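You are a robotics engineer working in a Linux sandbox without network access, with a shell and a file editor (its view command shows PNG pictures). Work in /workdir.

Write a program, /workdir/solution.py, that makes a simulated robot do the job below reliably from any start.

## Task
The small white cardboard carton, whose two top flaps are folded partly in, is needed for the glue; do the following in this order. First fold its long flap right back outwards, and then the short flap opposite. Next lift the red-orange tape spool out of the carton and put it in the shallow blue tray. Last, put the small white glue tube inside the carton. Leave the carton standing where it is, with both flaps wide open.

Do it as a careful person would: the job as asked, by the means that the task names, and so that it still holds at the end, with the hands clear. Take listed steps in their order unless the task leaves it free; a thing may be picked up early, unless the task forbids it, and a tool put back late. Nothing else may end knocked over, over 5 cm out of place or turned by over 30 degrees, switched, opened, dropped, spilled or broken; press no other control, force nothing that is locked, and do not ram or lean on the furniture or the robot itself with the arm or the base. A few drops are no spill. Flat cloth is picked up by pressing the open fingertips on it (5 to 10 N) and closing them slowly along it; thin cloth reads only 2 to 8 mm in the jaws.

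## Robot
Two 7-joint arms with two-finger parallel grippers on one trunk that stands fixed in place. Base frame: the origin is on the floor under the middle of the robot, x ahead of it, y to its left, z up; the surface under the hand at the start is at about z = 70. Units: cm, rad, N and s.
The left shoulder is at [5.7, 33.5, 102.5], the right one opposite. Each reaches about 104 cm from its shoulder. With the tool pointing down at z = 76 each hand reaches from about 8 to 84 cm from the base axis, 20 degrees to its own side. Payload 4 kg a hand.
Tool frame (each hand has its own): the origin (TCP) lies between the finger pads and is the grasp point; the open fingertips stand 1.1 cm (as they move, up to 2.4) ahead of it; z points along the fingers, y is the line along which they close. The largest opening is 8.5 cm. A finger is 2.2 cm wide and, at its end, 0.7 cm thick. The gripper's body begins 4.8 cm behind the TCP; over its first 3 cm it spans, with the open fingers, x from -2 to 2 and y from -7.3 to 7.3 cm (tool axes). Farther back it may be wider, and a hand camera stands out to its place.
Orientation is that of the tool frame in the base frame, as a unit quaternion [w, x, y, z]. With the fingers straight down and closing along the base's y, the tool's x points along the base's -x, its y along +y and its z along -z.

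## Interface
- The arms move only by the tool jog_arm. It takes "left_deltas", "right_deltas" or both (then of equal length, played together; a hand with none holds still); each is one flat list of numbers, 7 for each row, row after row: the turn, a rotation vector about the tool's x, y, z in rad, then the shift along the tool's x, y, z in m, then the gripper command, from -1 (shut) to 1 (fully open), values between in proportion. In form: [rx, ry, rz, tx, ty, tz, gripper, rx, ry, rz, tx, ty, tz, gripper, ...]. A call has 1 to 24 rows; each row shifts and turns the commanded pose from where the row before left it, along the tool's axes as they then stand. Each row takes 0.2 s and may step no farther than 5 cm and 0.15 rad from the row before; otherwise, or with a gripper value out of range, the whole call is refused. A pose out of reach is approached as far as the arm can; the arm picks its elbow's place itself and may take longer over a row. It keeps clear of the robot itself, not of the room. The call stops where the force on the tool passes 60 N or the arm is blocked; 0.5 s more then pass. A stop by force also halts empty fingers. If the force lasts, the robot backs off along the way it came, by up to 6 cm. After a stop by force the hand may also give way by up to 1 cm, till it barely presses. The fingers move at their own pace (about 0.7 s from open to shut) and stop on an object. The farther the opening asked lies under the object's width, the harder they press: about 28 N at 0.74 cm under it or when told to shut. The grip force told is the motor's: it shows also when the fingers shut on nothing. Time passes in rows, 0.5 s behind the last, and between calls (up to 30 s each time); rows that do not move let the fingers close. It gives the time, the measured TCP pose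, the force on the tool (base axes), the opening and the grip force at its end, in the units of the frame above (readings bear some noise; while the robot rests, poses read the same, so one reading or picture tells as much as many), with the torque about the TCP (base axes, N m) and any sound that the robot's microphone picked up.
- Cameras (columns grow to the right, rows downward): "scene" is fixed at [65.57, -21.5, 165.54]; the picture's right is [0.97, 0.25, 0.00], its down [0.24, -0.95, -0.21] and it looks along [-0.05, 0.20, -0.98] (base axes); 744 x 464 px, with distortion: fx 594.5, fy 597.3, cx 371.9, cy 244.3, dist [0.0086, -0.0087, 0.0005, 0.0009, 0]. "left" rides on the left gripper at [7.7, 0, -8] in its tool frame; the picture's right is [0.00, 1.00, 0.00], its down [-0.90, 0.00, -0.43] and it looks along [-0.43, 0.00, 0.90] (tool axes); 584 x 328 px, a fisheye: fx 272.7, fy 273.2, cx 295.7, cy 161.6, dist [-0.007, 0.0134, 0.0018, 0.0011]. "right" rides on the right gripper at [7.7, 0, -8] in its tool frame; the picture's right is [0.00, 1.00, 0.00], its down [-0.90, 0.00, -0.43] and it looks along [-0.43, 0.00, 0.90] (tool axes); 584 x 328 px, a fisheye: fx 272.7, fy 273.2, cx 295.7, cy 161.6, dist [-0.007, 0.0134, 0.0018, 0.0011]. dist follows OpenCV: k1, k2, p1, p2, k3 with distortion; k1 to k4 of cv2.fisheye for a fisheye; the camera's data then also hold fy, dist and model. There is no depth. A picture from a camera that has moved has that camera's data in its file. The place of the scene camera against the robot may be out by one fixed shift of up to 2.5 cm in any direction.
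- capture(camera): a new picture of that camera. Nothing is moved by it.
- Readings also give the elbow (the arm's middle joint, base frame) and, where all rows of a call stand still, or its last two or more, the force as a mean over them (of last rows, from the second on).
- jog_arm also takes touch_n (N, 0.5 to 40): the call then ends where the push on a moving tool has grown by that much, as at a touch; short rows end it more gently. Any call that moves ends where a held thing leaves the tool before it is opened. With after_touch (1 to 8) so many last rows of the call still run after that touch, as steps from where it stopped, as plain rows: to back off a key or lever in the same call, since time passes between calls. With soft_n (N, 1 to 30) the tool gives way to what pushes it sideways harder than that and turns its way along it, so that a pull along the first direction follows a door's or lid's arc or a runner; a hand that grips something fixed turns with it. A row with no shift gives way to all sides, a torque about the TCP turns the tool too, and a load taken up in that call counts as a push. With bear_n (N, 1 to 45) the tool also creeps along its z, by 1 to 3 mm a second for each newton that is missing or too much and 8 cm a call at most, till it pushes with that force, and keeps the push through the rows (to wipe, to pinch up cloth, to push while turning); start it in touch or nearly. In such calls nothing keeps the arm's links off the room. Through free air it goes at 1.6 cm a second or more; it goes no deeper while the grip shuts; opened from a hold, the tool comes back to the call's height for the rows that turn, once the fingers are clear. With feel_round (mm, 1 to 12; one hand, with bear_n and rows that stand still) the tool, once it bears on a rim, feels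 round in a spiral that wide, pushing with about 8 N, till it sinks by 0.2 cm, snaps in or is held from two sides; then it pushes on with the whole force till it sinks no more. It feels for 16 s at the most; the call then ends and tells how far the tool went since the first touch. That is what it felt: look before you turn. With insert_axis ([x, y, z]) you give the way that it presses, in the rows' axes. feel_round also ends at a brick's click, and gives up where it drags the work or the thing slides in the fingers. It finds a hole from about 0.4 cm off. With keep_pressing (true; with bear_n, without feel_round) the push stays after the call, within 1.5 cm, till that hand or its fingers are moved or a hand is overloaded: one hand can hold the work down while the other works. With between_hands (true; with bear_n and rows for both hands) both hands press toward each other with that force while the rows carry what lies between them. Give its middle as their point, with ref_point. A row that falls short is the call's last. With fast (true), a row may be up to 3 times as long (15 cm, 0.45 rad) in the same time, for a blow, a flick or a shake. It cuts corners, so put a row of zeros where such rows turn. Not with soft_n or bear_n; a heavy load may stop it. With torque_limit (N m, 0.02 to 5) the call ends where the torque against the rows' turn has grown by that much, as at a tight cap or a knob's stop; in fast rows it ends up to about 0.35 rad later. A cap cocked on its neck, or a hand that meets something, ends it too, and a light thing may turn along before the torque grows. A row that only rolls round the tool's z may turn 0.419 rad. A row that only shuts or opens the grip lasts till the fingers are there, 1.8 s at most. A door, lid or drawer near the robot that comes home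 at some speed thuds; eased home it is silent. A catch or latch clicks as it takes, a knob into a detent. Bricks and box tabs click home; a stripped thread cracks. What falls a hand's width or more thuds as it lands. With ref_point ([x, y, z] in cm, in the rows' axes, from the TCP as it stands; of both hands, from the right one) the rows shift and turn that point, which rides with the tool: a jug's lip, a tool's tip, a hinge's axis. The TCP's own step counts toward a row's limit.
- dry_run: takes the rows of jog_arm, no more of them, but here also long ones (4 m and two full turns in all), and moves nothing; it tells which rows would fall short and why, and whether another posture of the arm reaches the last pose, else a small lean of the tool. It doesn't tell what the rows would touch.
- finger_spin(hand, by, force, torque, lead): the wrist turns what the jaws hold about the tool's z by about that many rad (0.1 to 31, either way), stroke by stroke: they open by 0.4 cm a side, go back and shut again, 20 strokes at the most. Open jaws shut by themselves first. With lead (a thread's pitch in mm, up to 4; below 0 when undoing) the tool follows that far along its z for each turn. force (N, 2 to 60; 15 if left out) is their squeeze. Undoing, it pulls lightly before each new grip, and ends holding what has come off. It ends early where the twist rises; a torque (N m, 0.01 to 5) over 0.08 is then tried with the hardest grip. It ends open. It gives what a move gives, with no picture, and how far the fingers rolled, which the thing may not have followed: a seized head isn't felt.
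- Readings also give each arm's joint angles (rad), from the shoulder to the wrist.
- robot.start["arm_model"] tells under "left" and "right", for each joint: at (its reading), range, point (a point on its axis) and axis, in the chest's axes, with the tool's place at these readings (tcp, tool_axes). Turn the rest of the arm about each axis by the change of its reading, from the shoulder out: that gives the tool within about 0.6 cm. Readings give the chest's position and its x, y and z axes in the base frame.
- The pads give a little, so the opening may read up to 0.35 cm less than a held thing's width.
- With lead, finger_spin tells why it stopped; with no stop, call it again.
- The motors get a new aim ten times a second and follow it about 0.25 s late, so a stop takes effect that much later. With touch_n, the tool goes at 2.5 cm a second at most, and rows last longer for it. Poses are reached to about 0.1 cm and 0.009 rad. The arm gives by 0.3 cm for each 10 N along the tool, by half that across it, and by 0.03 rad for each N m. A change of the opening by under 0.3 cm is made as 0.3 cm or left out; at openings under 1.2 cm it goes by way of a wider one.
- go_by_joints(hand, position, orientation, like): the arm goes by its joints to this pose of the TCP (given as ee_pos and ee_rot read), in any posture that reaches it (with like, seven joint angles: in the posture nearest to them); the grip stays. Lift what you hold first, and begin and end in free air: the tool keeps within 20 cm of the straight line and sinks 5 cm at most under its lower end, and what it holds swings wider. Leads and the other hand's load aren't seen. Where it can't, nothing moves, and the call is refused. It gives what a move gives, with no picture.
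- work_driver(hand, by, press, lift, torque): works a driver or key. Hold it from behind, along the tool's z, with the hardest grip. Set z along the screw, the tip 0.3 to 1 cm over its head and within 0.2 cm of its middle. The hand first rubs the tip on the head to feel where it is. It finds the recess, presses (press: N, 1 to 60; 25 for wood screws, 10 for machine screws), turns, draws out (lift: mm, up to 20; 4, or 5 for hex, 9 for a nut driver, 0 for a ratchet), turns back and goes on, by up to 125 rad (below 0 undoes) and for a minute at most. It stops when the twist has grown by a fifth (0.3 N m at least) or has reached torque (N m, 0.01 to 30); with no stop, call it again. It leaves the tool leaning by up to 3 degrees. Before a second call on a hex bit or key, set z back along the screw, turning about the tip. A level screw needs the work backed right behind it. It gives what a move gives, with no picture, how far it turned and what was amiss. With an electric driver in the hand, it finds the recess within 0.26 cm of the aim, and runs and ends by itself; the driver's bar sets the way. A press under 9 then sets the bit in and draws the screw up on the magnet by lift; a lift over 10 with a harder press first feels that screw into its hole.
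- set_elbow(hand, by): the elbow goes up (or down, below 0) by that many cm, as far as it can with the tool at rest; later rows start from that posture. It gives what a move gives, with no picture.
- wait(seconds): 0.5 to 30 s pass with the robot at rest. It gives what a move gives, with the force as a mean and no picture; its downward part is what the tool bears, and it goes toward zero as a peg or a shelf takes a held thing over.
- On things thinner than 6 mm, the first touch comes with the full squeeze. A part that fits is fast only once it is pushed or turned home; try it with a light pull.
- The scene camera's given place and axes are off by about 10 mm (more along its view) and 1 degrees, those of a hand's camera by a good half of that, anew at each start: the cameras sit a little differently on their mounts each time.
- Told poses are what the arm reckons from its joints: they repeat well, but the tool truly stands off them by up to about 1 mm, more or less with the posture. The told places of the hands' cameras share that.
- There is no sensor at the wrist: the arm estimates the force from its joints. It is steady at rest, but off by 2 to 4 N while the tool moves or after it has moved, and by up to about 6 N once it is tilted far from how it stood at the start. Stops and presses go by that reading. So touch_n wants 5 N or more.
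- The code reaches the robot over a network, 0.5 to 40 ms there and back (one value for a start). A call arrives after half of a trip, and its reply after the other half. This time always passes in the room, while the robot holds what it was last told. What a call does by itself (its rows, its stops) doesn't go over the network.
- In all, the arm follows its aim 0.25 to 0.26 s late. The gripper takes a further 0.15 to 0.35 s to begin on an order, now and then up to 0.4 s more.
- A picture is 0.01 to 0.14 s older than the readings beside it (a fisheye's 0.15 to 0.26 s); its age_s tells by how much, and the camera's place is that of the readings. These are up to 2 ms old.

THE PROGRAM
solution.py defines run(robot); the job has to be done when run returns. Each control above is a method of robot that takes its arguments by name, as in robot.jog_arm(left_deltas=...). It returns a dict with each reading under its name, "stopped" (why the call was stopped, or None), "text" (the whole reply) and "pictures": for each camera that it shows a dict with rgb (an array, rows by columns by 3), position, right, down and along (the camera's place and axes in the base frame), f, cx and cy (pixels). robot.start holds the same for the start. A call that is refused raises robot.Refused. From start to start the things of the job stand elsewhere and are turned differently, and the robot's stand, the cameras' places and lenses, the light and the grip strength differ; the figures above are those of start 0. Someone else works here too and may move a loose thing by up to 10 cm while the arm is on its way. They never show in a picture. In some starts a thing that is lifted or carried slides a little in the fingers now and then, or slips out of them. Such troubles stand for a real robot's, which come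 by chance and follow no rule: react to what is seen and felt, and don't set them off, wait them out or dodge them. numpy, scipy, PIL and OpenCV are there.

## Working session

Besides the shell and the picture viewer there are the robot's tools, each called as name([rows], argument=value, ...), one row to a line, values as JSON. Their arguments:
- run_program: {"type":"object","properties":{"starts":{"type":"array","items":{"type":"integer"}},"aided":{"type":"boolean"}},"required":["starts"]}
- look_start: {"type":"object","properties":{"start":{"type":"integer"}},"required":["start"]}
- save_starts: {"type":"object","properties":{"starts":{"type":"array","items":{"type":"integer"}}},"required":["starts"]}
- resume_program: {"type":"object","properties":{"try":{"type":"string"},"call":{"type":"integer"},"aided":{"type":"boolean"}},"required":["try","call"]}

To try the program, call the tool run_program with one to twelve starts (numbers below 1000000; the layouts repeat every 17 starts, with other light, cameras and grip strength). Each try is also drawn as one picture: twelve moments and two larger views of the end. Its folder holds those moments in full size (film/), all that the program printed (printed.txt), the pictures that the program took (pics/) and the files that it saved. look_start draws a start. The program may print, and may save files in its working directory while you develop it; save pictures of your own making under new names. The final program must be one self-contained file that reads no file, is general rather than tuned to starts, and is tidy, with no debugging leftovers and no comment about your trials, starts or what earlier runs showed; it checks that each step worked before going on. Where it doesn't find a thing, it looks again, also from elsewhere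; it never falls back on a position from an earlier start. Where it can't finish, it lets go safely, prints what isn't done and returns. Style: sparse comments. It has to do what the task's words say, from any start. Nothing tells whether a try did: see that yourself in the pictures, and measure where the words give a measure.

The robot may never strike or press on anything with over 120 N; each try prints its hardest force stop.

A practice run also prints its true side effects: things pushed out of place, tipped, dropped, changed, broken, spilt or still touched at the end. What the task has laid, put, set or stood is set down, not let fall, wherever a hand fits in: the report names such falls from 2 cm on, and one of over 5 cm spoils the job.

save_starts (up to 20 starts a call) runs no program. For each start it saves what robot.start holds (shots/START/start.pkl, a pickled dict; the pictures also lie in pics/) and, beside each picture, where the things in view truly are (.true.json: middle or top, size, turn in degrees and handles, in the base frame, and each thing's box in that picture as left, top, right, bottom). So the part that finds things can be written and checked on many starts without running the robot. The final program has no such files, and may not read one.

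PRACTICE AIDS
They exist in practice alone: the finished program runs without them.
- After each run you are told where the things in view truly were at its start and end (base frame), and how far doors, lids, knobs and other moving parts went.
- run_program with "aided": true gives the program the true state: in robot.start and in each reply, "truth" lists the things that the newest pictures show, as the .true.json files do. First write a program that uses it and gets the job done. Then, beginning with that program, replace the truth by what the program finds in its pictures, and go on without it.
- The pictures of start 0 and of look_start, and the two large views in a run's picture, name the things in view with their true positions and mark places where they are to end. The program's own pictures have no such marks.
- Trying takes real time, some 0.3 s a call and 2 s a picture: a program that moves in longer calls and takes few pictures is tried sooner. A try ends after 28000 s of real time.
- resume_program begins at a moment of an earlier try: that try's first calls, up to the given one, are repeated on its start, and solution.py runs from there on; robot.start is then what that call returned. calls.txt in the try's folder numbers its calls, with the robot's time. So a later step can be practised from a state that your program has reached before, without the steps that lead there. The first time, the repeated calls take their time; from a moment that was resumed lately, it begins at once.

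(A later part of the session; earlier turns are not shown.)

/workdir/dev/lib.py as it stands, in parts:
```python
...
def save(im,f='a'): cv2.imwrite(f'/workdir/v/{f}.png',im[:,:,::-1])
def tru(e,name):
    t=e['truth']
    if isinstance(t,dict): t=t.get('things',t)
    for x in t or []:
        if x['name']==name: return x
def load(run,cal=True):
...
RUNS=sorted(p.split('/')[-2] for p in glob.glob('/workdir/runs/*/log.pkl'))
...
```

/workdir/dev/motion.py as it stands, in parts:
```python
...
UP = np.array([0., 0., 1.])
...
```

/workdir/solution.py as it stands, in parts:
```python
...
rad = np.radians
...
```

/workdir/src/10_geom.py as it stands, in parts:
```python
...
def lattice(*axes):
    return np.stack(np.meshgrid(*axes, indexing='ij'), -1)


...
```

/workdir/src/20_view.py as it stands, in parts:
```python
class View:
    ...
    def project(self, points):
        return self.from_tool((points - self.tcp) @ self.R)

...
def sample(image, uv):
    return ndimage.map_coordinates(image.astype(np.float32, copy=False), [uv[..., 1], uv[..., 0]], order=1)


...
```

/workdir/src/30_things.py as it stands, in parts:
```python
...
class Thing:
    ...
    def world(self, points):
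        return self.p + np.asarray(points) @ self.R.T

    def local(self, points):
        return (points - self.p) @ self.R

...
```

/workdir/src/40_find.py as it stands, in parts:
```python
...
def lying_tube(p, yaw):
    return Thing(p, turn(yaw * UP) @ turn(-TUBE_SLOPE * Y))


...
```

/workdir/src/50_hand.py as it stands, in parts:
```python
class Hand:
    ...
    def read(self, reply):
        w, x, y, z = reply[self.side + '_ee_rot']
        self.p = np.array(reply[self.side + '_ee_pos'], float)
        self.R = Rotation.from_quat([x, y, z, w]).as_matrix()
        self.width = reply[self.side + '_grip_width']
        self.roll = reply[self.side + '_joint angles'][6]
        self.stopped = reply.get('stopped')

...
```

```bash
cd /workdir && cat src/30_things.py src/40_find.py
```

```text
@dataclass
class Thing:
    """A pose; p is the middle of a spool or tube, and of the underside of a carton or tray."""
    p: np.ndarray
    R: np.ndarray
    flaps: np.ndarray = field(default_factory=lambda: np.zeros(2))
    match: float = 0.

    @property
    def axis(self):
        return self.R[:, 0]

    @property
    def across(self):
        return self.R[:, 1]

    @property
    def yaw(self):
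        return azimuth(self.axis)

    def world(self, points):
        return self.p + np.asarray(points) @ self.R.T

    def local(self, points):
        return (points - self.p) @ self.R

    def nudged(self, d):
        return Thing(self.world(d[:3]), self.R @ turn(d[3:6]), self.flaps + d[6:])


def flap_direction(k, angle):
    return np.array([0, FLAP_SIDE[k] * np.cos(angle), np.sin(angle)])


def rectangle(half_x, half_y, z):
    return np.array([(half_x, half_y, z), (-half_x, half_y, z), (-half_x, -half_y, z), (half_x, -half_y, z)])


def carton_faces(carton):
    """The corners of the floor, the four walls and the two flaps."""
    low, high = (rectangle(BOX_L / 2, BOX_W / 2, z) for z in (0, BOX_H))
    faces = [low] + [[low[k - 1], low[k], high[k], high[k - 1]] for k in range(4)]
    for k in (0, 1):
        a, b = high[2 * k:2 * k + 2]
        reach, taper = FLAP_LENGTH[k] * flap_direction(k, carton.flaps[k]), FLAP_TAPER[k] * unit(b - a)
        faces.append([a, b, b + reach - taper, a + reach + taper])
    return np.array(faces)


def first_hit(faces, eye, points):
    """Where the rays from the eye through the points first meet a face, as a share of the way."""
    corners, rays = faces - eye, points - eye
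    sides = np.einsum('nk,fck->nfc', rays, np.cross(corners, np.roll(corners, -1, 1)))
    normal = np.cross(faces[:, 1] - faces[:, 0], faces[:, 3] - faces[:, 0])
    t = np.sum(corners[:, 0] * normal, 1) / (rays @ normal.T + 1e-9)
    return np.where((t > 0) & (np.all(sides >= 0, 2) | np.all(sides <= 0, 2)), t, np.inf).min(1)


def border(corners):
    return np.vstack([along_edge(a, b, 12) for a, b in zip(corners, np.roll(corners, -1, 0))])


def carton_outline(carton, eye):
    """(channel, edges, seen) for the silhouette and for the inner rim."""
    faces = carton_faces(carton)
    edges = np.vstack([border(face) for face in faces[1:]])
    points = edges[:, :3]
    side = 0.2 * unit(np.cross(points - eye, edges[:, 3:]))
    inward = 1. * np.isfinite(first_hit(faces, eye, points + side)) - np.isfinite(first_hit(faces, eye, points - side))
    edges[:, 3:] *= inward[:, None]
    rim = border(rectangle(*MOUTH))
    open_above = np.minimum(first_hit(faces, eye, rim[:, :3]), first_hit(faces, eye, rim[:, :3] * (0.85, 0.8, 1))) > 0.995
    return [('white', edges, (inward != 0) & (first_hit(faces, eye, points) > 0.99)), ('light', rim, open_above)]


def spool_outline(spool, eye):
    """The two circles of the flange that faces the eye; the spool's z is its axis."""
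    face = np.copysign(1, eye[2])
    out = np.array([heading(a) for a in np.arange(0, 2 * np.pi, np.pi / 18)])
    edges = np.vstack([np.hstack([r * out + face * SPOOL_H / 2 * UP, s * face * np.cross(out, UP)])
                       for r, s in ((SPOOL_R, 1), (HOLE_R, -1))])
    return [('orange', edges, np.ones(len(edges), bool))]


def seen_edges(view, thing, outline):
    parts = []
    for channel, edges, visible in outline(thing, thing.local(view.eye)):
        uv, normal = pixels_and_normals(lambda p: view.project(thing.world(p)), edges)
        parts.append((getattr(view, channel) * GAIN[channel], uv, normal, visible * (sample(view.clear, uv) > 0.9)))
    return parts


def agreement(view, thing, outline):
    """The share of the outline that the picture shows, where at least two thirds should be in sight."""
    matched = seen = 0
    for image, uv, normal, weight in seen_edges(view, thing, outline):
        miss, height = nearest_rise(image, uv, normal, 3)
        matched += np.sum(weight * (abs(miss) < 1.6) * np.clip(2 * height - 0.4, 0, 1))
        seen += weight.sum()
    visible = sum(part[2].sum() for part in outline(thing, thing.local(view.eye)))
    return matched / max(seen, 0.66 * visible, 1)


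def fit(views, thing, outline, sigma, spans=(8, 5, 3, 2, 2)):
    """sigma: how far the thing may be off along and about its own axes, and at its two flaps."""
    def model(d):
        return [part for v in views for part in seen_edges(v, thing.nudged(d), outline)]
    thing = thing.nudged(refine(model, np.zeros(8), sigma, spans))
    return replace(thing, match=np.mean([agreement(v, thing, outline) for v in views]))


def best_shift(view, thing, outline, reach, cell):
    """The level shift at which the outline's first part best parts inside from outside, and its score."""
    channel, edges, seen = outline(thing, thing.local(view.eye))[0]
    shifts = lattice(*[np.arange(-reach, reach + 0.01, cell)] * 2, [0]).reshape(-1, 3)
    edges = edges[seen][::1 + seen.sum() // 60]
    normal = pixels_and_normals(lambda p: view.project(thing.world(p)), edges)[1]
    uv = view.project(thing.world(edges[:, :3]) + shifts[:, None])
    gap = 0.8 * cell * view.focal[0] / np.linalg.norm(view.eye - thing.p) * normal
    image = getattr(view, channel)
    rise = (sample(image, uv + gap) - sample(image, uv - gap)).clip(-1, 1.5) * sample(view.clear, uv)
    score = rise.mean(1)
    return score.max(), replace(thing, p=thing.p + shifts[np.argmax(score)])


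def tube_pattern(tube, eye):
    """Points on and round the tube, whose x runs from the crimp to the nozzle, and each one's zone.

    Zones 0 to 2 are the tube's thirds, 3 and 4 lie beside it, 5 and 6 beyond its ends.
    """
    x, y = lattice(np.arange(-3.9, 3.91, 0.2) - 0.0, np.arange(-1.125, 1.13, 0.15)).reshape(-1, 2).T
    x = x + 0.3 * (y % 0.3) - 0.045
    radius = np.interp(x, *TUBE_PROFILE)
    zone = np.where(abs(y) < radius, np.digitize(x, (-1.5, 0.8)), 3 + (y > 0))
    zone = np.where(abs(x) > TUBE_L / 2, 5 + (x > 0), zone)
    spine = np.outer(x, X)
    near = abs(y) < radius + np.where(zone > 4, 0.2, 0.5)
    return (spine + y[:, None] * unit(np.cross(spine - eye, X)))[near], zone[near]


def fit_tube(view, tube, reach, image=None, sigma=np.inf):
    """Search up to reach along and about the tube's own axes for where it stands out best."""
    image = view.white + 2 * view.light if image is None else image
    points, zone = tube_pattern(tube, tube.local(view.eye))
    weight = np.where(zone < 3, 1., -1.) * np.where(abs(points[:, 0]) > 2.3, 2, 1)
    best, reach = np.zeros(6), np.array(reach, float)
    for scale, count in ((1, 9), (0.2, 5), (0.07, 3)):
        nudges = best + scale * lattice(*[np.linspace(-r, r, count if r else 1) for r in reach]).reshape(-1, 6)
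        uv = view.project(tube.world(points @ turn(nudges[:, 3:]).transpose(0, 2, 1) + nudges[:, None, :3]))
        value, clear = sample(image, uv), sample(view.clear, uv) > 0.9
        level = np.ma.median(np.ma.array(value, mask=~clear | (zone < 3)), 1).filled(0)
        value = np.tanh(2 * (value - level[:, None]) - 1) * clear
        score = value @ weight / abs(weight).sum() - 0.01 * np.sum((nudges / sigma) ** 2, 1)
        k = np.argmax(score)
        best = nudges[k]
    by_zone = np.array([np.mean(value[k, zone == z]) for z in range(7)]) * np.where(np.arange(7) < 3, 1, -1)
    return replace(tube.nudged(np.r_[best, 0, 0]), match=(score[k] + by_zone.min()) / 2)


def rectangles(grid, image, length, width, margin, count, pool=np.max):
    """The places and turns at which a rectangle stands out most from what is beside it."""
    cell = grid[1, 0, 0] - grid[0, 0, 0]
    n = int((np.hypot(length, width) / 2 + 2 * margin) / cell) + 1
    offsets = lattice(*[np.arange(-n, n + 1) * cell] * 2, [0])[:, :, 0]
    yaws, scores = rad(np.arange(0, 180, 7.5)), []
    for yaw in yaws:
        u, v = offsets @ heading(yaw), offsets @ heading(yaw + np.pi / 2)
        along, across = abs(u) < length / 2, abs(v) < width / 2
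        zones = [along & across] + [inside & (abs(s * w - half - 0.7 * margin) < margin / 2) for s in (1, -1)
                                    for w, half, inside in ((u, length / 2, across), (v, width / 2, along))]
        means = [cv2.filter2D(image, -1, np.float32(z / z.sum()), borderType=cv2.BORDER_CONSTANT) for z in zones]
        scores.append(means[0] - pool(means[1:], 0))
    best, found = np.max(scores, 0), []
    for _ in range(count):
        i, j = np.unravel_index(np.argmax(best), best.shape)
        found.append(Thing(grid[i, j], turn(yaws[np.argmax([s[i, j] for s in scores])] * UP), match=best[i, j]))
        best[np.linalg.norm(grid - grid[i, j], axis=-1) < 0.7 * length] = -np.inf
    return found


def find_tray(view):
    grid, blue = view.from_above(2. * view.blue - 1, 0.75 * TRAY_H, 0.5)
    tray = rectangles(grid, blue, TRAY_L, TRAY_W, 2., 1, np.mean)[0]
    inside = np.all(abs(tray.local(grid)[..., :2]) < (TRAY_L / 2 - 1, TRAY_W / 2 - 1), -1)
    seen = blue[inside][abs(blue[inside]) > 0.9]
    if len(seen) > 0.3 * inside.sum() and np.mean(seen > 0) > 0.7:
        return replace(tray, p=at_height(tray.p, 0), match=len(seen) / inside.sum())


def fit_carton(view, carton):
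    return fit([view], carton, carton_outline, [1, 1, 0, 0, 0, 0.1, 0.05, 0.05])


def with_best_flaps(view, carton):
    """Each flap at the angle whose outline the picture shows best."""
    def score(c):
        return sum(np.sum(seen * ((sample(image, uv + 2.5 * n) - sample(image, uv - 2.5 * n)).clip(0, 1) - 0.6))
                   for image, uv, n, seen in seen_edges(view, c, carton_outline))
    for k in (0, 1):
        options = [np.where(np.arange(2) == k, a, carton.flaps) for a in rad(np.arange(0, 176, 4))]
        carton = max((replace(carton, flaps=f) for f in options), key=score)
    return carton


def find_carton(view, flaps, near=None):
    """The carton with flaps at about these angles; tried first where it was last seen."""
    found = []
    if near is not None:
        found.append(fit_carton(view, best_shift(view, replace(near, flaps=flaps), carton_outline, 1.5, 0.5)[1]))
        if found[0].match < 0.85:
            found.append(fit_carton(view, with_best_flaps(view, found[0])))
    if not any(c.match > 0.8 for c in found):
        across = BOX_W + np.maximum(np.cos(flaps), 0) @ FLAP_LENGTH
        grid, white = view.from_above((view.white * (view.light > 0.5)).clip(-0.5, 2), BOX_H, 0.5)
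        for spot in rectangles(grid, white, max(0.8 * across, BOX_L), BOX_L, 2., 3, np.mean):
            turns = [Thing(at_height(spot.p, 0), turn(a * UP), flaps) for a in rad(np.arange(0, 360, 10))]
            ranked = sorted((best_shift(view, c, carton_outline, 5.6, 0.7) for c in turns), key=lambda e: -e[0])
            for _, c in ranked[:4]:
                found.append(fit_carton(view, best_shift(view, c, carton_outline, 0.7, 0.35)[1]))
            if any(c.match > 0.8 for c in found):
                break
    best = max(found, key=lambda c: c.match)
    return best if best.match > 0.3 else None


def lying_tube(p, yaw):
    return Thing(p, turn(yaw * UP) @ turn(-TUBE_SLOPE * Y))


def find_tubes(view, count=3):
    """Tubes lying on the table, the likeliest first."""
    grid, white = view.from_above(view.white + view.light - 1, 0.45, 0.25)
    found = []
    for spot in rectangles(grid, white.clip(-1.5, 2.5), TUBE_L - 1.2, TUBE_W - 0.2, 1., count):
        both_ways = [lying_tube(spot.p, spot.yaw + a) for a in (0, np.pi)]
        found.append(max((fit_tube(view, t, (1.2, 0.5, 0, 0, 0, 0.2)) for t in both_ways), key=lambda t: t.match))
    return sorted(found, key=lambda t: -t.match)


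def resting_spool(p, axis):
    height = SPOOL_R * np.hypot(*axis[:2]) + SPOOL_H / 2 * abs(axis[2])
    level = heading(azimuth(axis) + np.pi / 2)
    return Thing(at_height(p, height + 0.1), np.array([level, np.cross(axis, level), axis]).T)


def find_spool(view, near, within):
    """The spool, flat or else at any tilt, no farther than `within` from a place."""
    grid, orange = view.from_above(view.orange.clip(0, 0.5), SPOOL_H, 0.25)
    orange = cv2.GaussianBlur(orange, (0, 0), 6) * (np.linalg.norm((grid - near)[..., :2], axis=-1) < within)
    tilts = [UP * np.cos(t) + heading(a) * np.sin(t) for t in rad([25, 50, 70, 90]) for a in rad(np.arange(0, 360, 20))]
    for _ in range(2):
        spot = grid[np.unravel_index(np.argmax(orange), orange.shape)]
        if orange.max() < 0.01:
            return None
        for axes, sigma in (([UP], [1, 1, 0.05, 0, 0, 0, 0, 0]), (tilts, [1, 1, 0.5, 0.3, 0.3, 0, 0, 0])):
            ranked = sorted((best_shift(view, resting_spool(spot, a), spool_outline, 2.4, 0.3) for a in axes),
                            key=lambda e: -e[0])
            spool = max((fit([view], s, spool_outline, sigma, (5, 3, 2, 2)) for _, s in ranked[:5]),
                        key=lambda s: s.match)
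            if spool.match > 0.65:
                return spool
        orange[np.linalg.norm(grid - spot, axis=-1) < 5] = 0
```

```bash
cd /workdir && cat src/50_hand.py dev/e7.py dev/lib.py
```

```text
class Hand:
    def __init__(self, robot, side):
        self.robot, self.side = robot, side
        self.shoulder = SHOULDER[side]
        self.sign = 1 if side == 'left' else -1
        self.read(robot.start)
        self.opening = min(self.width, WIDE)
        self.held = None
        self.mount = None
        self.finger_views = []

    def read(self, reply):
        w, x, y, z = reply[self.side + '_ee_rot']
        self.p = np.array(reply[self.side + '_ee_pos'], float)
        self.R = Rotation.from_quat([x, y, z, w]).as_matrix()
        self.width = reply[self.side + '_grip_width']
        self.roll = reply[self.side + '_joint angles'][6]
        self.stopped = reply.get('stopped')

    @property
    def yaw(self):
        return yaw_and_lean(self.R)[0]

    def stretch(self, p, R):
        return np.linalg.norm(p - HAND_LENGTH * R[:, 2] - self.shoulder, axis=-1).max()

    def leaned(self, points, R, ahead=0., axis=None, limit=STRETCH - 1):
        """R, leaned just so far that the tool's point `ahead` of the TCP reaches all the points."""
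        towards = np.cross(unit(flat(np.reshape(points, (-1, 3)).mean(0) - self.shoulder)), UP)
        axis = towards if axis is None else axis * np.copysign(1, axis @ towards)
        options = [turn(a * axis) @ R for a in rad(np.arange(0, 55, 0.5))]
        needs = np.array([self.stretch(points - ahead * Q[:, 2], Q) for Q in options])
        return options[np.argmin(np.maximum(needs, limit))]

    def jog(self, rows, **options):
        grip = 2 * self.opening / WIDE - 1
        deltas = [float(v) for row in rows for v in (*row, grip)]
        self.read(self.robot.jog_arm(**{self.side + '_deltas': deltas}, **options))

    def follow(self, poses, step=4., **options):
        """Pass through the poses on straight lines; tells whether the last one was reached."""
        rows, aims, p, R = [], [], self.p, self.R
        for q, Q in poses:
            spin = Rotation.from_matrix(R.T @ Q).as_rotvec()
            n = int(max(np.linalg.norm(q - p) / step, np.linalg.norm(spin) / 0.14)) + 1
            for k in range(n):
                rows.append([*spin / n, *(q - p) @ R @ turn(spin * k / n) / n / 100])
                aims.append((p + (q - p) * (k + 1) / n, R @ turn(spin * (k + 1) / n)))
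            p, R = q, Q
        for k in range(0, len(rows), 24):
            self.jog(rows[k:k + 24], **options)
            p, R = aims[k:k + 24][-1]
            twist = Rotation.from_matrix(self.R.T @ R).magnitude()
            if self.stopped or np.linalg.norm(self.p - p) > 0.8 or twist > 0.06:
                return False
        return True

    def go(self, p, R=None, step=4., **options):
        return self.follow([(p, self.R if R is None else R)], step, **options)

    def settle(self, p, R):
        for _ in range(3):
            if np.linalg.norm(self.p - p) < 0.07 and Rotation.from_matrix(self.R.T @ R).magnitude() < 0.01:
                return True
            self.go(p, R, step=1.)
        return np.linalg.norm(self.p - p) < 0.2

    def glide(self, p, R, step=4.):
        """A straight move in free air that turns the way the last joint allows and leans as the reach needs."""
        (yaw, lean), (new_yaw, new_lean) = yaw_and_lean(self.R), yaw_and_lean(R)
        forearm = azimuth(p - HAND_LENGTH * R[:, 2] - self.shoulder) - self.sign * 0.2
        change = wrap(new_yaw - yaw)
        change += 2 * np.pi * np.round((wrap(new_yaw - forearm - np.pi) + self.sign * self.roll - change) / (2 * np.pi))
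        n = int(max(np.linalg.norm(p - self.p) / step, (abs(change) + np.linalg.norm(new_lean - lean)) / 0.13)) + 1
        poses = [(self.p + (p - self.p) * t, tool(yaw + change * t, lean + (new_lean - lean) * t))
                 for t in np.arange(1, n) / n]
        return self.follow([(q, self.leaned(q, Q, limit=STRETCH)) for q, Q in poses] + [(p, R)], step + 0.1)

    def travel(self, p, R):
        """Go with an empty hand over whatever stands on the table."""
        if np.linalg.norm(flat(p - self.p)) > 8 or abs(wrap(yaw_and_lean(R)[0] - self.yaw)) > 0.6:
            for q, Q in ((self.p, self.R), (p, R)):
                if q[2] < TABLE + CRUISE - 1:
                    above = at_height(q, CRUISE)
                    self.glide(above, self.leaned(above, Q))
        if not (self.glide(p, R) or self.glide(p, R) or self.by_joints(p, R)):
            raise Failed(f'the {self.side} hand cannot get to {np.round(p)}')

    def by_joints(self, p, R):
        above = at_height(p, max(p[2] - TABLE, CRUISE + 6))
        x, y, z, w = Rotation.from_matrix(self.leaned(above, R)).as_quat()
        self.rise(CRUISE + 6)
        try:
            self.read(self.robot.go_by_joints(hand=self.side, position=above.tolist(), orientation=[w, x, y, z]))
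        except self.robot.Refused:
            return False
        return self.glide(p, R)

    def rise(self, height):
        above = at_height(self.p, max(height, self.p[2] - TABLE))
        return self.go(above, self.leaned(above, self.R, limit=STRETCH), step=3.)

    def grip(self, opening):
        self.opening = float(np.clip(opening, 0, WIDE))
        self.jog([[0] * 6])

    def look(self):
        self.read(self.robot.wait(seconds=0.5))
        picture = self.robot.capture(camera=self.side)['pictures'][self.side]
        view = View(picture, self.p, self.R, min(self.width, WIDE))
        if self.width > WIDE - 0.15 and len(self.finger_views) < 5:
            self.finger_views.append(view)
            self.mount = calibrate(self.finger_views, view.mount if self.mount is None else self.told)
            self.told = view.mount if len(self.finger_views) == 1 else self.told
        view.mount, view.held = view.mount if self.mount is None else self.mount, self.held
        return view

    def look_at(self, target, yaw, distance):
        R = self.leaned(target, tool(yaw), distance)
        self.opening = WIDE
        self.travel(target - distance * R[:, 2], R)
        return self.look()

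    def park(self):
        self.travel(np.array([42., 42. * self.sign, TABLE + 28]), tool(self.sign * np.pi / 2))

LOG=[]
import builtins
def print(*a): builtins.print(*a,file=open('dev.txt','a'))
def truth(r, name):
    t = r['truth']
    if isinstance(t, dict): t = t.get('things', t)
    for x in t:
        if x['name']==name: return x
class Spy:
    def __init__(s, robot): s.r=robot; s.start=robot.start; s.Refused=robot.Refused; s.known={}; s.note(robot.start); s.last=robot.start
    def note(s, r):
        t=r.get('truth')
        if isinstance(t,dict): t=t.get('things',t)
        for x in t or []: s.known[x['name']]=x
    def __getattr__(s, k):
        f=getattr(s.r,k)
        def g(**kw):
            r=f(**kw); s.note(r)
            if k=='capture':
                side=kw['camera']
                LOG.append(dict(side=side,pic=r['pictures'][side],reply={a:b for a,b in s.last.items() if a not in('pictures','truth')},truth=r.get('truth'),tag=s.tag))
            else:
                s.last=r
                if r.get('stopped'): print('   STOP',r['stopped'])
            return r
        return g
def T(spy,name):
    x=spy.known[name]; return Thing(at_height(x['centre'],0),rad(x['yaw']))
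def fold(hand, carton, side):
    out, length = side * carton.across, FLAP_LENGTH[side]
    hinge = carton.p + out * BOX_W / 2 + UP * BOX_H
    tip, depth = tip_ahead(0), 0.55 + 0.11 * length
    R = hand.leaned(hinge + length * np.array([out, UP, 0.8 * UP - 0.8 * out]), tool(carton.yaw+hand.sign*np.pi/2), tip)
    corners = lattice([-1.1, 1.1], [-0.62, 0.62], [tip]).reshape(-1, 3) @ R.T
    finger = unit(R[:, 2] - carton.axis * (R[:, 2] @ carton.axis))
    path = []
    for a in np.linspace(carton.flaps[side], rad(4), 18):
        radial, normal = out * np.cos(a) + UP * np.sin(a), out * np.sin(a) - UP * np.cos(a)
        if finger @ normal > 0:
            p = hinge + (length - depth) * radial - corners[np.argmax(corners @ normal)]
        else:
            p = hinge + length * radial + depth * finger - corners[np.argmax(corners @ out)]
        path.append(p - carton.axis * ((p + tip * R[:, 2] - hinge) @ carton.axis))
    start = path[0] - 0.7 * out
    hand.opening = 0.
    hand.travel(start + 3.5 * UP, R)
    hand.go(start, R, step=1.5)
    hand.follow([(p, R) for p in path])
    hand.go(path[-1] + 5 * UP, R)
def run(robot):
    import pickle
    np.set_printoptions(precision=2,suppress=True)
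    robot=Spy(robot)
    def show(*names):
        for n in names:
            t=robot.known.get(n)
            if t: print('     ',robot.last['clock'],n,t.get('now'),t['centre'],t.get('tilt'),t.get('yaw'))
    L,Rt=Hand(robot,'left'),Hand(robot,'right')
    try:
        robot.tag='survey'
        for h in (L,Rt): h.look_at(np.array([72.,22*h.sign,TABLE]),np.pi,28)
        carton=T(robot,'white card box'); carton.flaps={1:rad(125),-1:rad(125)}
        def grasp(h):
            R=tool(carton.yaw+h.sign*np.pi/2)
            R=h.leaned(carton.p+1.5*UP,R,tip_ahead(4.5),R[:,1],STRETCH)
            return R
        cost=lambda h:(lambda R:max(h.stretch(carton.p+1.5*UP-tip_ahead(4.5)*R[:,2],R),STRETCH)+np.arccos(-R[2,2])*.1+(h.sign>0)*.04)(grasp(h))
        A=min((L,Rt),key=cost); B=L if A is Rt else Rt
        print('hand',A.side,cost(L),cost(Rt))
        B.park()
        yaw=carton.yaw+A.sign*np.pi/2
        robot.tag='shut_end'; A.look_at(carton.p+4*UP,np.pi,14)
        robot.tag='shut'; A.look_at(carton.p+4*UP,yaw,11)
        show('white card box')
        carton=replace(T(robot,'white card box'),flaps=carton.flaps)
        fold(A,carton,1)
        robot.tag='half'; A.look_at(carton.p+4*UP,yaw,11); show('white card box','white box lid','white box flap')
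        carton=replace(T(robot,'white card box'),flaps=carton.flaps)
        fold(A,carton,-1)
        robot.tag='open'; A.look_at(carton.p+4*UP,yaw,11); show('white card box','white box lid','white box flap')
        for attempt in range(3):
            carton=T(robot,'white card box')
            R=grasp(A); s=np.sqrt(1-R[2,2]**2); print('lean',np.degrees(np.arcsin(s)))
            def at(h,w): return carton.p+h*UP+1.7*flat(R[:,2])-tip_ahead(w)*R[:,2]
            robot.tag='spool'; A.travel(at(7.5,4.5),R); A.look(); carton=T(robot,'white card box'); show('white card box','orange tape spool')
            A.grip(3.85); A.go(at(5.2+1.1*s,4.5),R); A.settle(at(5.2+1.1*s,4.5),R)
            ok=A.go(at(2.95+1.1*s,4.5),R,step=.3,touch_n=6)
            A.grip(4.55); print('w',A.width,ok,A.p-at(2.95+1.1*s,4.5))
            ok=A.go(at(1.25+.9*s,4.5),R,step=.25,touch_n=6); print(ok,A.p-at(1.25+.9*s,4.5))
            A.grip(3.6); print('w',A.width,robot.last[A.side+'_grip_force'])
            z0=A.p[2]
            ok=A.go(A.p+4.75*UP,R,step=1); robot.tag='spool_held'; A.look(); print(ok,A.width); show('white card box','orange tape spool')
            break
        tray=T(robot,'blue board tray')
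        hold=(carton.p+.1*UP-(A.p-4.75*UP))@R
        away=A.p-6.8*carton.axis
        A.glide(away,R,2.5); A.look(); print(A.width); show('orange tape spool')
        for k in range(2):
            tray=T(robot,'blue board tray')
            goal=tray.p+.2*UP
            yaw2=azimuth(goal-A.shoulder)+np.pi if s>.05 else yaw
            if s>.3:
                d=unit(flat(A.shoulder-goal)); goal=goal+tray.axis*np.clip(d@tray.axis*5,-4.5,4.5)
            Q=turn(wrap(yaw2-yaw)*UP)@R
            Q=A.leaned(goal,Q,hold[2],limit=STRETCH)
            p=goal-Q@hold
            ok=A.glide(p+4.5*UP,Q,2.5); robot.tag='tray_held'; A.look(); print(ok,A.width); show('orange tape spool','blue board tray')
        A.go(p+1*UP,Q,step=1); ok=A.go(p-.5*UP,Q,step=.2,touch_n=5); print('down',ok,A.p-p)
        A.grip(5.8); A.go(A.p+6*UP)
        robot.tag='tray'; A.look_at(tray.p,yaw2,14); show('orange tape spool')
        if A is Rt: A.park()
        A=L
        tube=T(robot,'white glue tube')
        robot.tag='tube_far'; A.look_at(tube.p,np.pi,18); show('white glue tube')
        for d in (10,6):
            tube=T(robot,'white glue tube')
            yaw=np.pi+wrap(2*(tube.yaw-np.pi))/2
            robot.tag='tube%d'%d; A.look_at(tube.p,yaw,d+(3 if np.linalg.norm(tube.p-carton.p)<15 and d<8 else 0)); show('white glue tube')
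        tube=T(robot,'white glue tube')
        R=A.leaned(tube.p,tool(yaw),2.4,tube.across,STRETCH)
        s=np.sqrt(1-R[2,2]**2)
        p=tube.p+(.2+1.1*s)*UP-2.38*R[:,2]
        A.grip(2.5); A.go(p+2*UP,R); A.settle(p+2*UP,R); ok=A.go(p,R,step=.4,touch_n=6); robot.tag='tube_at'; A.look(); show('white glue tube','white card box','white box lid')
        A.grip(.7); print('w',A.width,robot.last[A.side+'_grip_force'])
        ok=A.go(p+4.7*UP,R,step=1); robot.tag='tube_held'; A.look(); print(ok,A.width,A.p+2.38*R[:,2]); show('white glue tube')
        carton=T(robot,'white card box')
        Q=tool(carton.yaw+np.pi); Q=A.leaned(carton.p,Q,2.4,carton.across,STRETCH-.2); s2=np.sqrt(1-Q[2,2]**2); print('lean',np.degrees(np.arcsin(s2)))
        q=carton.p+(.35+1.1*s+3*s2)*UP-2.38*Q[:,2]
        robot.tag='carton_held'
        A.glide(q+4.6*UP-7.6*carton.axis,Q,2.5); A.look(); print(A.width,A.p+2.38*Q[:,2]); show('white glue tube','white card box')
        A.glide(q+4.6*UP,Q,2.5); A.look(); print(A.width,A.p+2.38*Q[:,2]); show('white glue tube','white card box')
        q=q+flat(T(robot,'white card box').p-T(robot,'white glue tube').p)
        A.settle(q+4.6*UP,Q)
        ok=A.go(q-.4*UP,Q,step=.3,touch_n=6); print('down',ok,A.p-q); A.look(); show('white glue tube','white card box')
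        A.grip(1.85); A.go(A.p+7*UP,step=1)
        robot.tag='end'; A.look_at(carton.p+4*UP,np.pi,9); show('white glue tube','white card box','white box lid','white box flap')
        A.look_at(carton.p+4*UP,np.pi/2,11)
    finally:
        pickle.dump(LOG,open('log.pkl','wb'))
import glob,pickle,json,os
_src=''.join(open(f).read() for f in sorted(glob.glob('/workdir/src/*.py')))
exec(compile(_src,'sol','exec'))
np.set_printoptions(precision=3,suppress=True,linewidth=200)
def qm(q): return Rotation.from_quat([*q[1:],q[0]]).as_matrix()
def startview(s,h):
    st=pickle.load(open(f'/workdir/shots/{s}/start.pkl','rb'))
    v=View(st['pictures'][h],np.array(st[h+'_ee_pos']),qm(st[h+'_ee_rot']),st[h+'_grip_width']); v.rgb=st['pictures'][h]['rgb']
    return v
def big(v,S=3,g=0.7): return np.ascontiguousarray(cv2.resize((255*(v.rgb/255.)**g).astype(np.uint8),None,fx=S,fy=S,interpolation=cv2.INTER_CUBIC))
def dots(im,uv,col,S=3,r=1):
    for p in np.reshape(uv,(-1,2)):
        if np.all(np.abs(p)<5000): cv2.circle(im,tuple(int(x) for x in np.round((p+.5)*S-.5)),r,col,-1)
def save(im,f='a'): cv2.imwrite(f'/workdir/v/{f}.png',im[:,:,::-1])
def tru(e,name):
    t=e['truth']
    if isinstance(t,dict): t=t.get('things',t)
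    for x in t or []:
        if x['name']==name: return x
def load(run,cal=True):
    log=pickle.load(open(f'/workdir/runs/{run}/log.pkl','rb')); out=[]
    cf=f'/workdir/runs/{run}/mounts.pkl'
    cache=pickle.load(open(cf,'rb')) if os.path.exists(cf) and cal!='redo' else None
    fv={'left':[],'right':[]}; mount={}; told={}; ms=[]
    for k,e in enumerate(log):
        s=e['side']; r=e['reply']
        v=View(e['pic'],np.array(r[s+'_ee_pos']),qm(r[s+'_ee_rot']),min(8.5,r[s+'_grip_width']))
        v.rgb=e['pic']['rgb']; v.e=e; v.tag=e['tag']; v.side=s; v.run=run; v.k=k; v.told=v.mount
        if cache: v.mount=cache[k]
        elif cal:
            told.setdefault(s,v.mount)
            if v.opening>8.35 and len(fv[s])<5:
                fv[s].append(v); mount[s]=calibrate(fv[s])
            v.mount=mount[s]
        ms.append(v.mount); out.append(v)
    if cal and not cache: pickle.dump(ms,open(cf,'wb'))
    return out
RUNS=sorted(p.split('/')[-2] for p in glob.glob('/workdir/runs/*/log.pkl'))

def tcarton(v):
    b,l,f=(tru(v.e,n) for n in('white card box','white box lid','white box flap'))
    if b is None: return None
    return Thing(at_height(b['centre'],0),turn(rad(b['yaw'])*UP),rad([l['now'] if l else 2.,-f['now'] if f else (125. if v.tag in('survey','shut','shut_end','half') else 2.)]),b['centre'][2]-72.1)
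def overlay(v,items,S=2):
    im=big(v,S)
    for thing,outline in items:
        if thing is None: continue
        for k,(image,uv,n,seen) in enumerate(seen_edges(v,thing,outline)):
            dots(im,uv[seen>0],[(255,0,0),(0,255,0)][k],S); dots(im,(uv+2*n)[seen>0],(0,0,255),S,0)
    return im
```

```bash
cd /workdir && ls runs runs/011_* | head -80; cat dev/t12.py dev/t16.py dev/mont.py; cat shots/0/pics/*scene*.true.json | head -60
```

```text
runs:
002_start11
003_start11
004_start9
005_start9
006_start13
007_start9
010_start1
010_start7
011_start0
011_start10
011_start12
011_start15
011_start2
011_start3
011_start30
011_start5

runs/011_start0:
calls.txt
dev.txt
film
film.png
log.pkl
mounts.pkl
pics
printed.txt
solution.py

runs/011_start10:
calls.txt
dev.txt
film
film.png
log.pkl
mounts.pkl
pics
printed.txt
solution.py

runs/011_start12:
calls.txt
dev.txt
film
film.png
log.pkl
mounts.pkl
pics
printed.txt
solution.py

runs/011_start15:
calls.txt
dev.txt
film
film.png
log.pkl
mounts.pkl
pics
printed.txt
solution.py

runs/011_start2:
calls.txt
dev.txt
film
film.png
log.pkl
mounts.pkl
pics
printed.txt
solution.py

runs/011_start3:
calls.txt
dev.txt
film
film.png
log.pkl
mounts.pkl
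exec(open('/workdir/dev/lib.py').read())
import time,collections,sys
what=sys.argv[1]
res=collections.defaultdict(list)
for run in RUNS:
    for v in load(run):
        t0=time.time()
        if what=='carton':
            T=tcarton(v)
            if v.tag not in('survey','shut','shut_end','half','carton_held','tube_far'): continue
            if 'held' in v.tag and v.opening>3: v.held=lattice([-2.4,2.4],[-2.3,2.3],[0,3.8]).reshape(-1,3)
            elif 'held' in v.tag: v.held=lattice([-3.5,3.5],[-.8,.8],[1.2,2.6]).reshape(-1,3)
            fl=rad([125,125] if v.tag in('survey','shut','shut_end') else [3,125] if v.tag=='half' else [3,3])
            c=find_carton(v,fl)
            if c is None or T is None: print(run,v.k,v.tag,'found',c and (c.p,c.match),'truth',T and T.p); continue
            r=[*T.local(c.p)[:2],np.degrees(wrap(c.yaw-T.yaw)),c.match,time.time()-t0]
            if np.abs(r[:2]).max()>.7 or abs(r[2])>5: print(run,v.k,v.tag,np.array(r),fit_carton(v,T).match); continue
        if what=='tray':
            if v.tag not in('survey','tray_held','tray','shut'): continue
            if 'held' in v.tag: v.held=lattice([-2.4,2.4],[-2.3,2.3],[0,3.8]).reshape(-1,3)
            t=tru(v.e,'blue board tray'); c=find_tray(v)
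            if c is None or t is None:
                if c or t: print(run,v.k,v.tag,'found',c and (c.p,c.match),'truth',t and (t['centre'],t.get('box')))
                continue
            r=[*(c.p[:2]-t['centre'][:2]),np.degrees(wrap(2*(c.yaw-rad(t['yaw'])))/2),c.match,time.time()-t0]
            if np.abs(r[:2]).max()>1.5 or abs(r[2])>10: print(run,v.k,v.tag,np.array(r))
        if what=='tube':
            if v.tag not in('survey','tube_far','tube10','tube6','tube_at'): continue
            t=tru(v.e,'white glue tube'); cs=find_tubes(v)
            false=max([c.match for c in cs if t is None or np.linalg.norm(c.p-t['centre'])>3]+[0])
            c=cs[0]
            if t is None: res['false'].append([false]); continue
            T=Thing(np.array(t['centre']),turn(rad(t['yaw'])*UP))
            r=[*T.local(c.p)[:2],np.degrees(wrap(c.yaw-T.yaw)),c.match,false,time.time()-t0]
            if np.abs(r[:2]).max()>.4 or abs(r[2])>6: print(run,v.k,v.side,v.tag,np.array(r),t.get('box')); continue
        if what=='spool':
            if v.tag not in('open','spool','tray','end'): continue
            t=tru(v.e,'orange tape spool')
            if t is None: continue
            c=find_spool(v,np.array(t['centre']),20)
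            if c is None: print(run,v.k,v.tag,None,v.project(np.array(t['centre']))); continue
            r=[*(c.p-t['centre']),np.degrees(np.arccos(min(1,abs(c.R[2,2])))),c.match,time.time()-t0]
        res[v.tag].append(r)
for k,r in res.items():
    r=np.array(r); print(k,len(r),'mean',r.mean(0),'std',r.std(0),'\n      max',r.max(0),'min',r.min(0))
exec(open('/workdir/dev/lib.py').read())
V=[]
for run in RUNS:
    for v in load(run):
        t=tru(v.e,'white glue tube')
        if t is None or t['tilt']>30 or not(v.tag in('tube_far','tube10','tube6','tube_held') or v.tag=='survey' and v.side=='left'): continue
        v.clear; v.rgb=v.e=v.orange=None; V.append((v,lying_tube(np.array(t['centre'])-.05*UP,rad(t['yaw']))))
ims={'w':lambda v:v.white*1.5,'w+l':lambda v:v.white+v.light,'w+2l':lambda v:v.white+2*v.light,'w/l':lambda v:1.3*v.white/np.maximum(v.light,.4),'2w/l':lambda v:2*v.white/np.maximum(v.light,.4),'2w':lambda v:2.5*v.white}
for name,f in ims.items():
    out={}
    for v,T in V:
        if v.tag=='tube_held': c=fit_tube(v,T,(1,0,.6,0,0,0),f(v),np.array([.5,1,.7,1,1,1]))
        else: c=fit_tube(v,T.nudged(np.r_[.4,.1,0,0,0,.05,0,0]),(1.2,.5,0,0,0,.2),f(v))
        out.setdefault(v.tag if v.tag in('survey','tube_held') else 'near',[]).append([*T.local(c.p)[[0,2 if v.tag=='tube_held' else 1]],c.match])
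    print(name)
    for k,r in out.items():
        r=np.array(r); print('   ',k,'mean',r.mean(0),'std',r.std(0),'max',abs(r).max(0)[:2],'minq %.2f'%r[:,2].min())
import sys
from PIL import Image, ImageDraw
out=sys.argv[1]; cols=int(sys.argv[2]); sc=float(sys.argv[3]); fs=sys.argv[4:]
ims=[Image.open(f).convert('RGB') for f in fs]
ims=[i.resize((int(i.width*sc),int(i.height*sc)),Image.LANCZOS) for i in ims]
w=max(i.width for i in ims);h=max(i.height for i in ims)
W=Image.new('RGB',(w*cols,h*((len(ims)+cols-1)//cols)))
for k,i in enumerate(ims):
    ImageDraw.Draw(i).text((4,4),'/'.join(fs[k].split('/')[-3:]),fill=(255,255,0))
    W.paste(i,(w*(k%cols),h*(k//cols)))
W.save(out)
{"time_s": 0.0, "things": [{"name": "white box lid", "centre": [73.0, -4.3, 76.8], "moves": "turns", "axis": [1.0, 0.0, 0.0], "pivot": [73.0, -2.5, 74.2], "now": 125.0, "shut_open": [175.0, 0.0], "box": [442, 248, 491, 276]}, {"name": "white box flap", "centre": [73.0, -6.4, 75.9], "moves": "turns", "axis": [1.0, 0.0, 0.0], "pivot": [73.0, -7.5, 74.2], "now": -125.0, "shut_open": [-170.0, 0.0], "box": [437, 264, 487, 289]}, {"name": "orange tape spool", "centre": [73.0, -5.0, 71.4], "size": [4.5, 4.3, 2.6], "yaw": -90.0, "tilt": 0, "foot_top_z": [70.1, 72.7]}, {"name": "board tray", "top": [71.9, -19.3, 70.2], "size": [17.6, 11.6], "yaw": 15.0}, {"name": "white glue tube", "centre": [66.3, 31.3, 70.5], "size": [6.2, 1.4, 1.2], "yaw": -103.0, "tilt": 5, "foot_top_z": [69.6, 71.4], "box": [460, 51, 478, 80]}, {"name": "white card box", "centre": [73.0, -5.0, 72.1], "size": [7.5, 5.0, 4.2], "yaw": 0.0, "tilt": 0, "foot_top_z": [70.0, 74.2], "box": [435, 249, 483, 293]}, {"name": "empty red can", "centre": [81.6, 40.4, 76.8], "size": [5.4, 5.4, 13.6], "yaw": -132.0, "tilt": 0, "foot_top_z": [70.0, 83.6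], "box": [547, 0, 604, 52]}, {"name": "blue board tray", "centre": [71.9, -19.3, 71.2], "size": [19.0, 13.0, 2.4], "yaw": 15.0, "tilt": 0, "foot_top_z": [70.0, 72.4], "box": [375, 314, 499, 400]}, {"name": "white backlight panel", "centre": [91.7, 27.6, 71.3], "size": [10.4, 6.0, 0.1], "yaw": -128.0, "tilt": 6, "foot_top_z": [70.6, 72.0], "box": [576, 93, 610, 143]}, {"name": "small ivory phone shell", "centre": [92.9, 25.1, 70.9], "size": [8.1, 9.1, 0.5], "yaw": -95.0, "tilt": 2, "foot_top_z": [70.5, 71.3], "box": [582, 102, 644, 158]}, {"name": "white tablet back cover", "centre": [93.1, 32.2, 70.7], "size": [24.2, 16.9, 0.7], "yaw": -89.0, "tilt": 2, "foot_top_z": [70.0, 71.4], "box": [562, 23, 678, 167]}, {"name": "half-peeled display", "centre": [94.2, 30.4, 71.2], "size": [13.4, 6.3, 0.2], "yaw": -122.0, "tilt": 6, "foot_top_z": [70.3, 72.0], "box": [587, 68, 664, 140]}]}
```

View /workdir/start0/pics/000_scene.png

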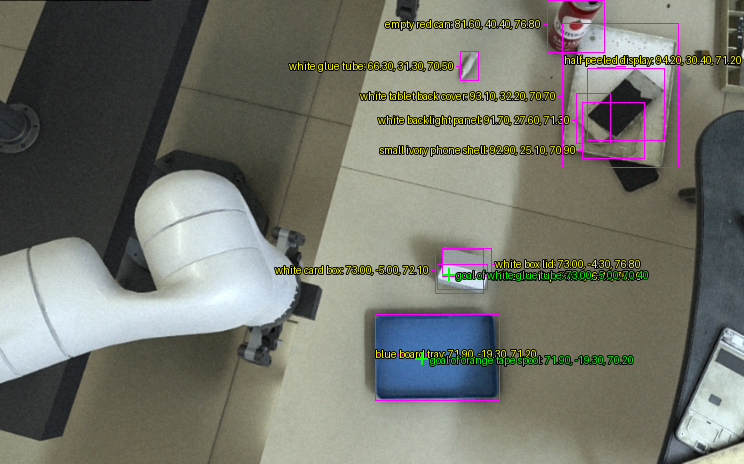

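```bash
cd /workdir && cat > dev/t17.py <<'E'
exec(open('/workdir/dev/lib.py').read())
import sys
tag=sys.argv[1]; tiles=[]
for run in RUNS:
    for v in load(run):
        if v.tag!=tag: continue
        t=tru(v.e,sys.argv[2] if len(sys.argv)>2 else 'white glue tube')
        if t is None: continue
        u=v.project(np.array(t['centre'])).astype(int); W,H=100,60
        pad=np.pad(v.rgb,((200,200),(200,200),(0,0)))
        c=pad[u[1]+200-H:u[1]+200+H,u[0]+200-W:u[0]+200+W]
        c=cv2.resize((255*(c/255.)**.7).astype(np.uint8),None,fx=1.9,fy=1.9,interpolation=cv2.INTER_CUBIC)
        cv2.putText(c,run[4:]+' %d'%v.k,(2,12),0,.45,(255,255,0)); tiles.append(c)
tiles=tiles[:16]
while len(tiles)%4: tiles.append(0*tiles[0])
save(np.vstack([np.hstack(tiles[i:i+4]) for i in range(0,len(tiles),4)]))
E
python3 dev/t17.py tube6; cp v/a.png v/b.png; python3 dev/t17.py end 'white card box'
```

```text
(no output)
```

View /workdir/v/b.png

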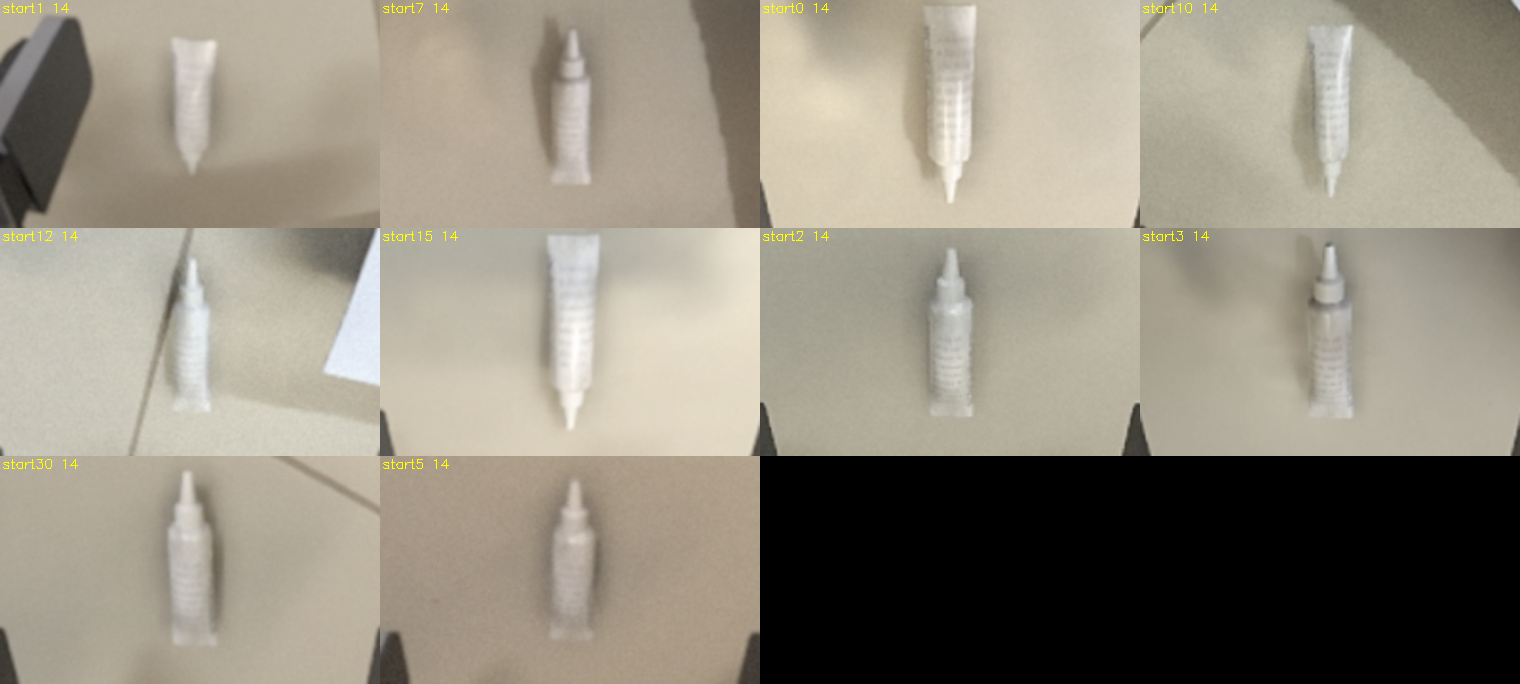

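View /workdir/v/a.png

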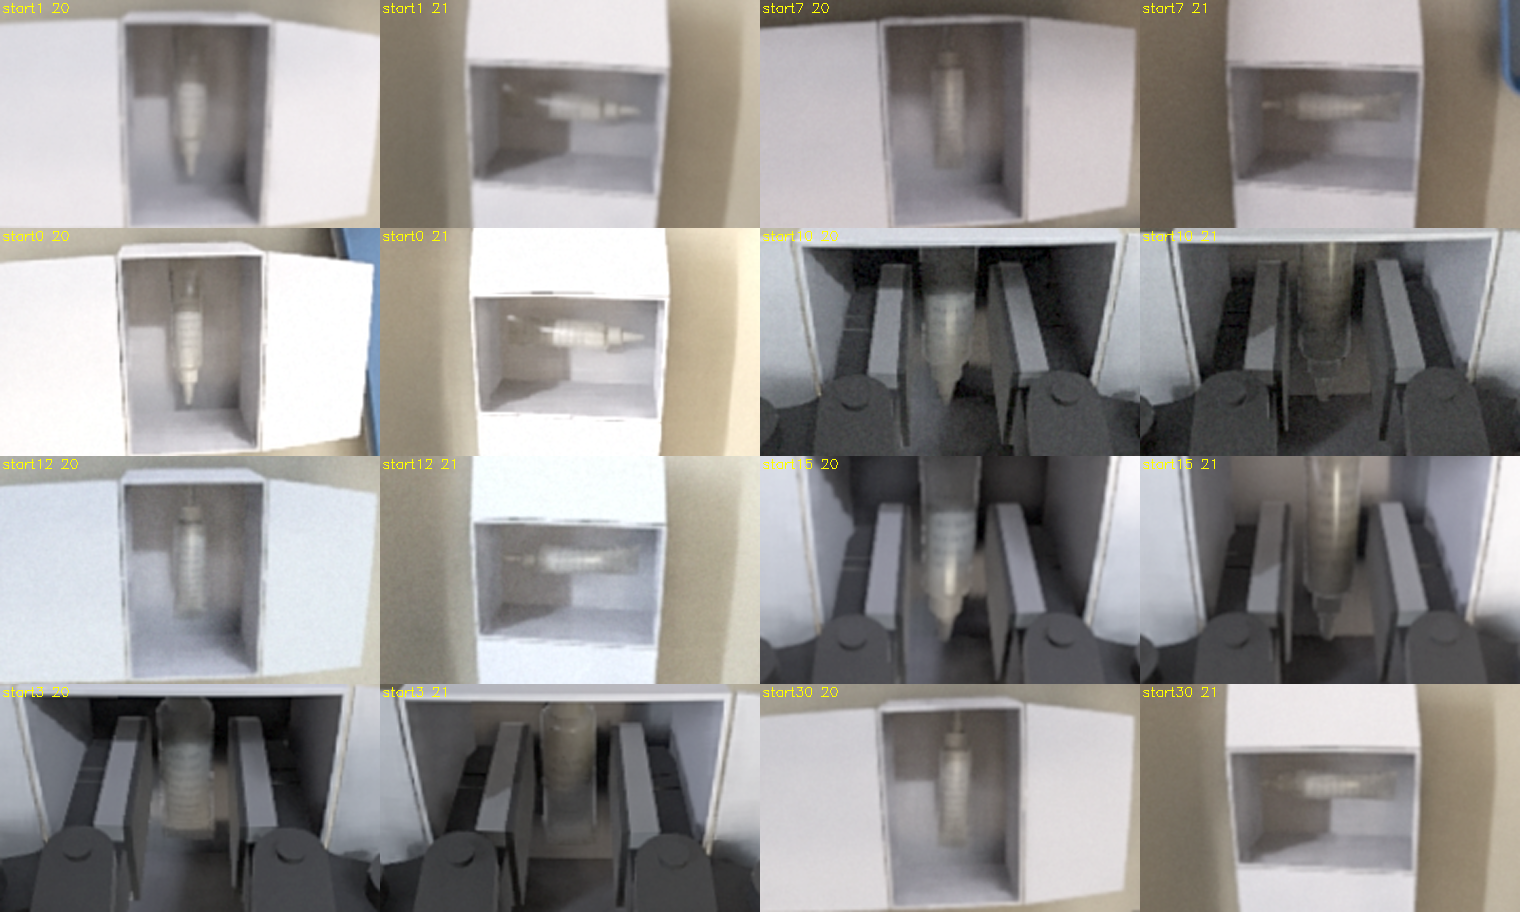

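```bash
cd /workdir && cat > dev/t18.py <<'E'
exec(open('/workdir/dev/lib.py').read())
V=[]
for run in RUNS:
    for v in load(run):
        t=tru(v.e,'white glue tube')
        if t is None or t['tilt']>30 or not(v.tag in('tube_far','tube10','tube6')): continue
        v.clear; v.e=v.orange=None; V.append((v,lying_tube(np.array(t['centre'])-.05*UP,rad(t['yaw']))))
# mean rectified gradient picture
xs=np.arange(-4,4.01,.04); ys=np.arange(-1.4,1.41,.04)
tiles=[]
for sel in (0,1):
  acc=[]
  for v,T in V:
    if v.tag=='tube_far': continue
    eye=T.local(v.eye)
    if (eye[0]>0)!=sel: continue
    g=lattice(xs,ys,[0])[:,:,0]
    uv=v.project(T.world(g)); L=np.log(sample(v.light,uv)); W=sample(v.white,uv)
    gx,gy=np.gradient(L); acc.append([L-np.median(L),W*.15,np.hypot(gx,gy)*8,abs(gx)*10])
  a=np.mean(acc,0)
  tiles.append(np.hstack([np.clip(k*2+.3,0,1) for k in a]))
im=cv2.resize((np.hstack(tiles)*255).astype(np.uint8),None,fx=2.6,fy=4,interpolation=cv2.INTER_CUBIC)
im=np.dstack([im]*3).copy()
for x in (-3.1,0,1.5,2.2,3.1): y=int(((x+4)/.04+.5)*4); im[y,::8]=(255,0,0)
save(im)
E
python3 dev/t18.py
```

```text
(no output)
```

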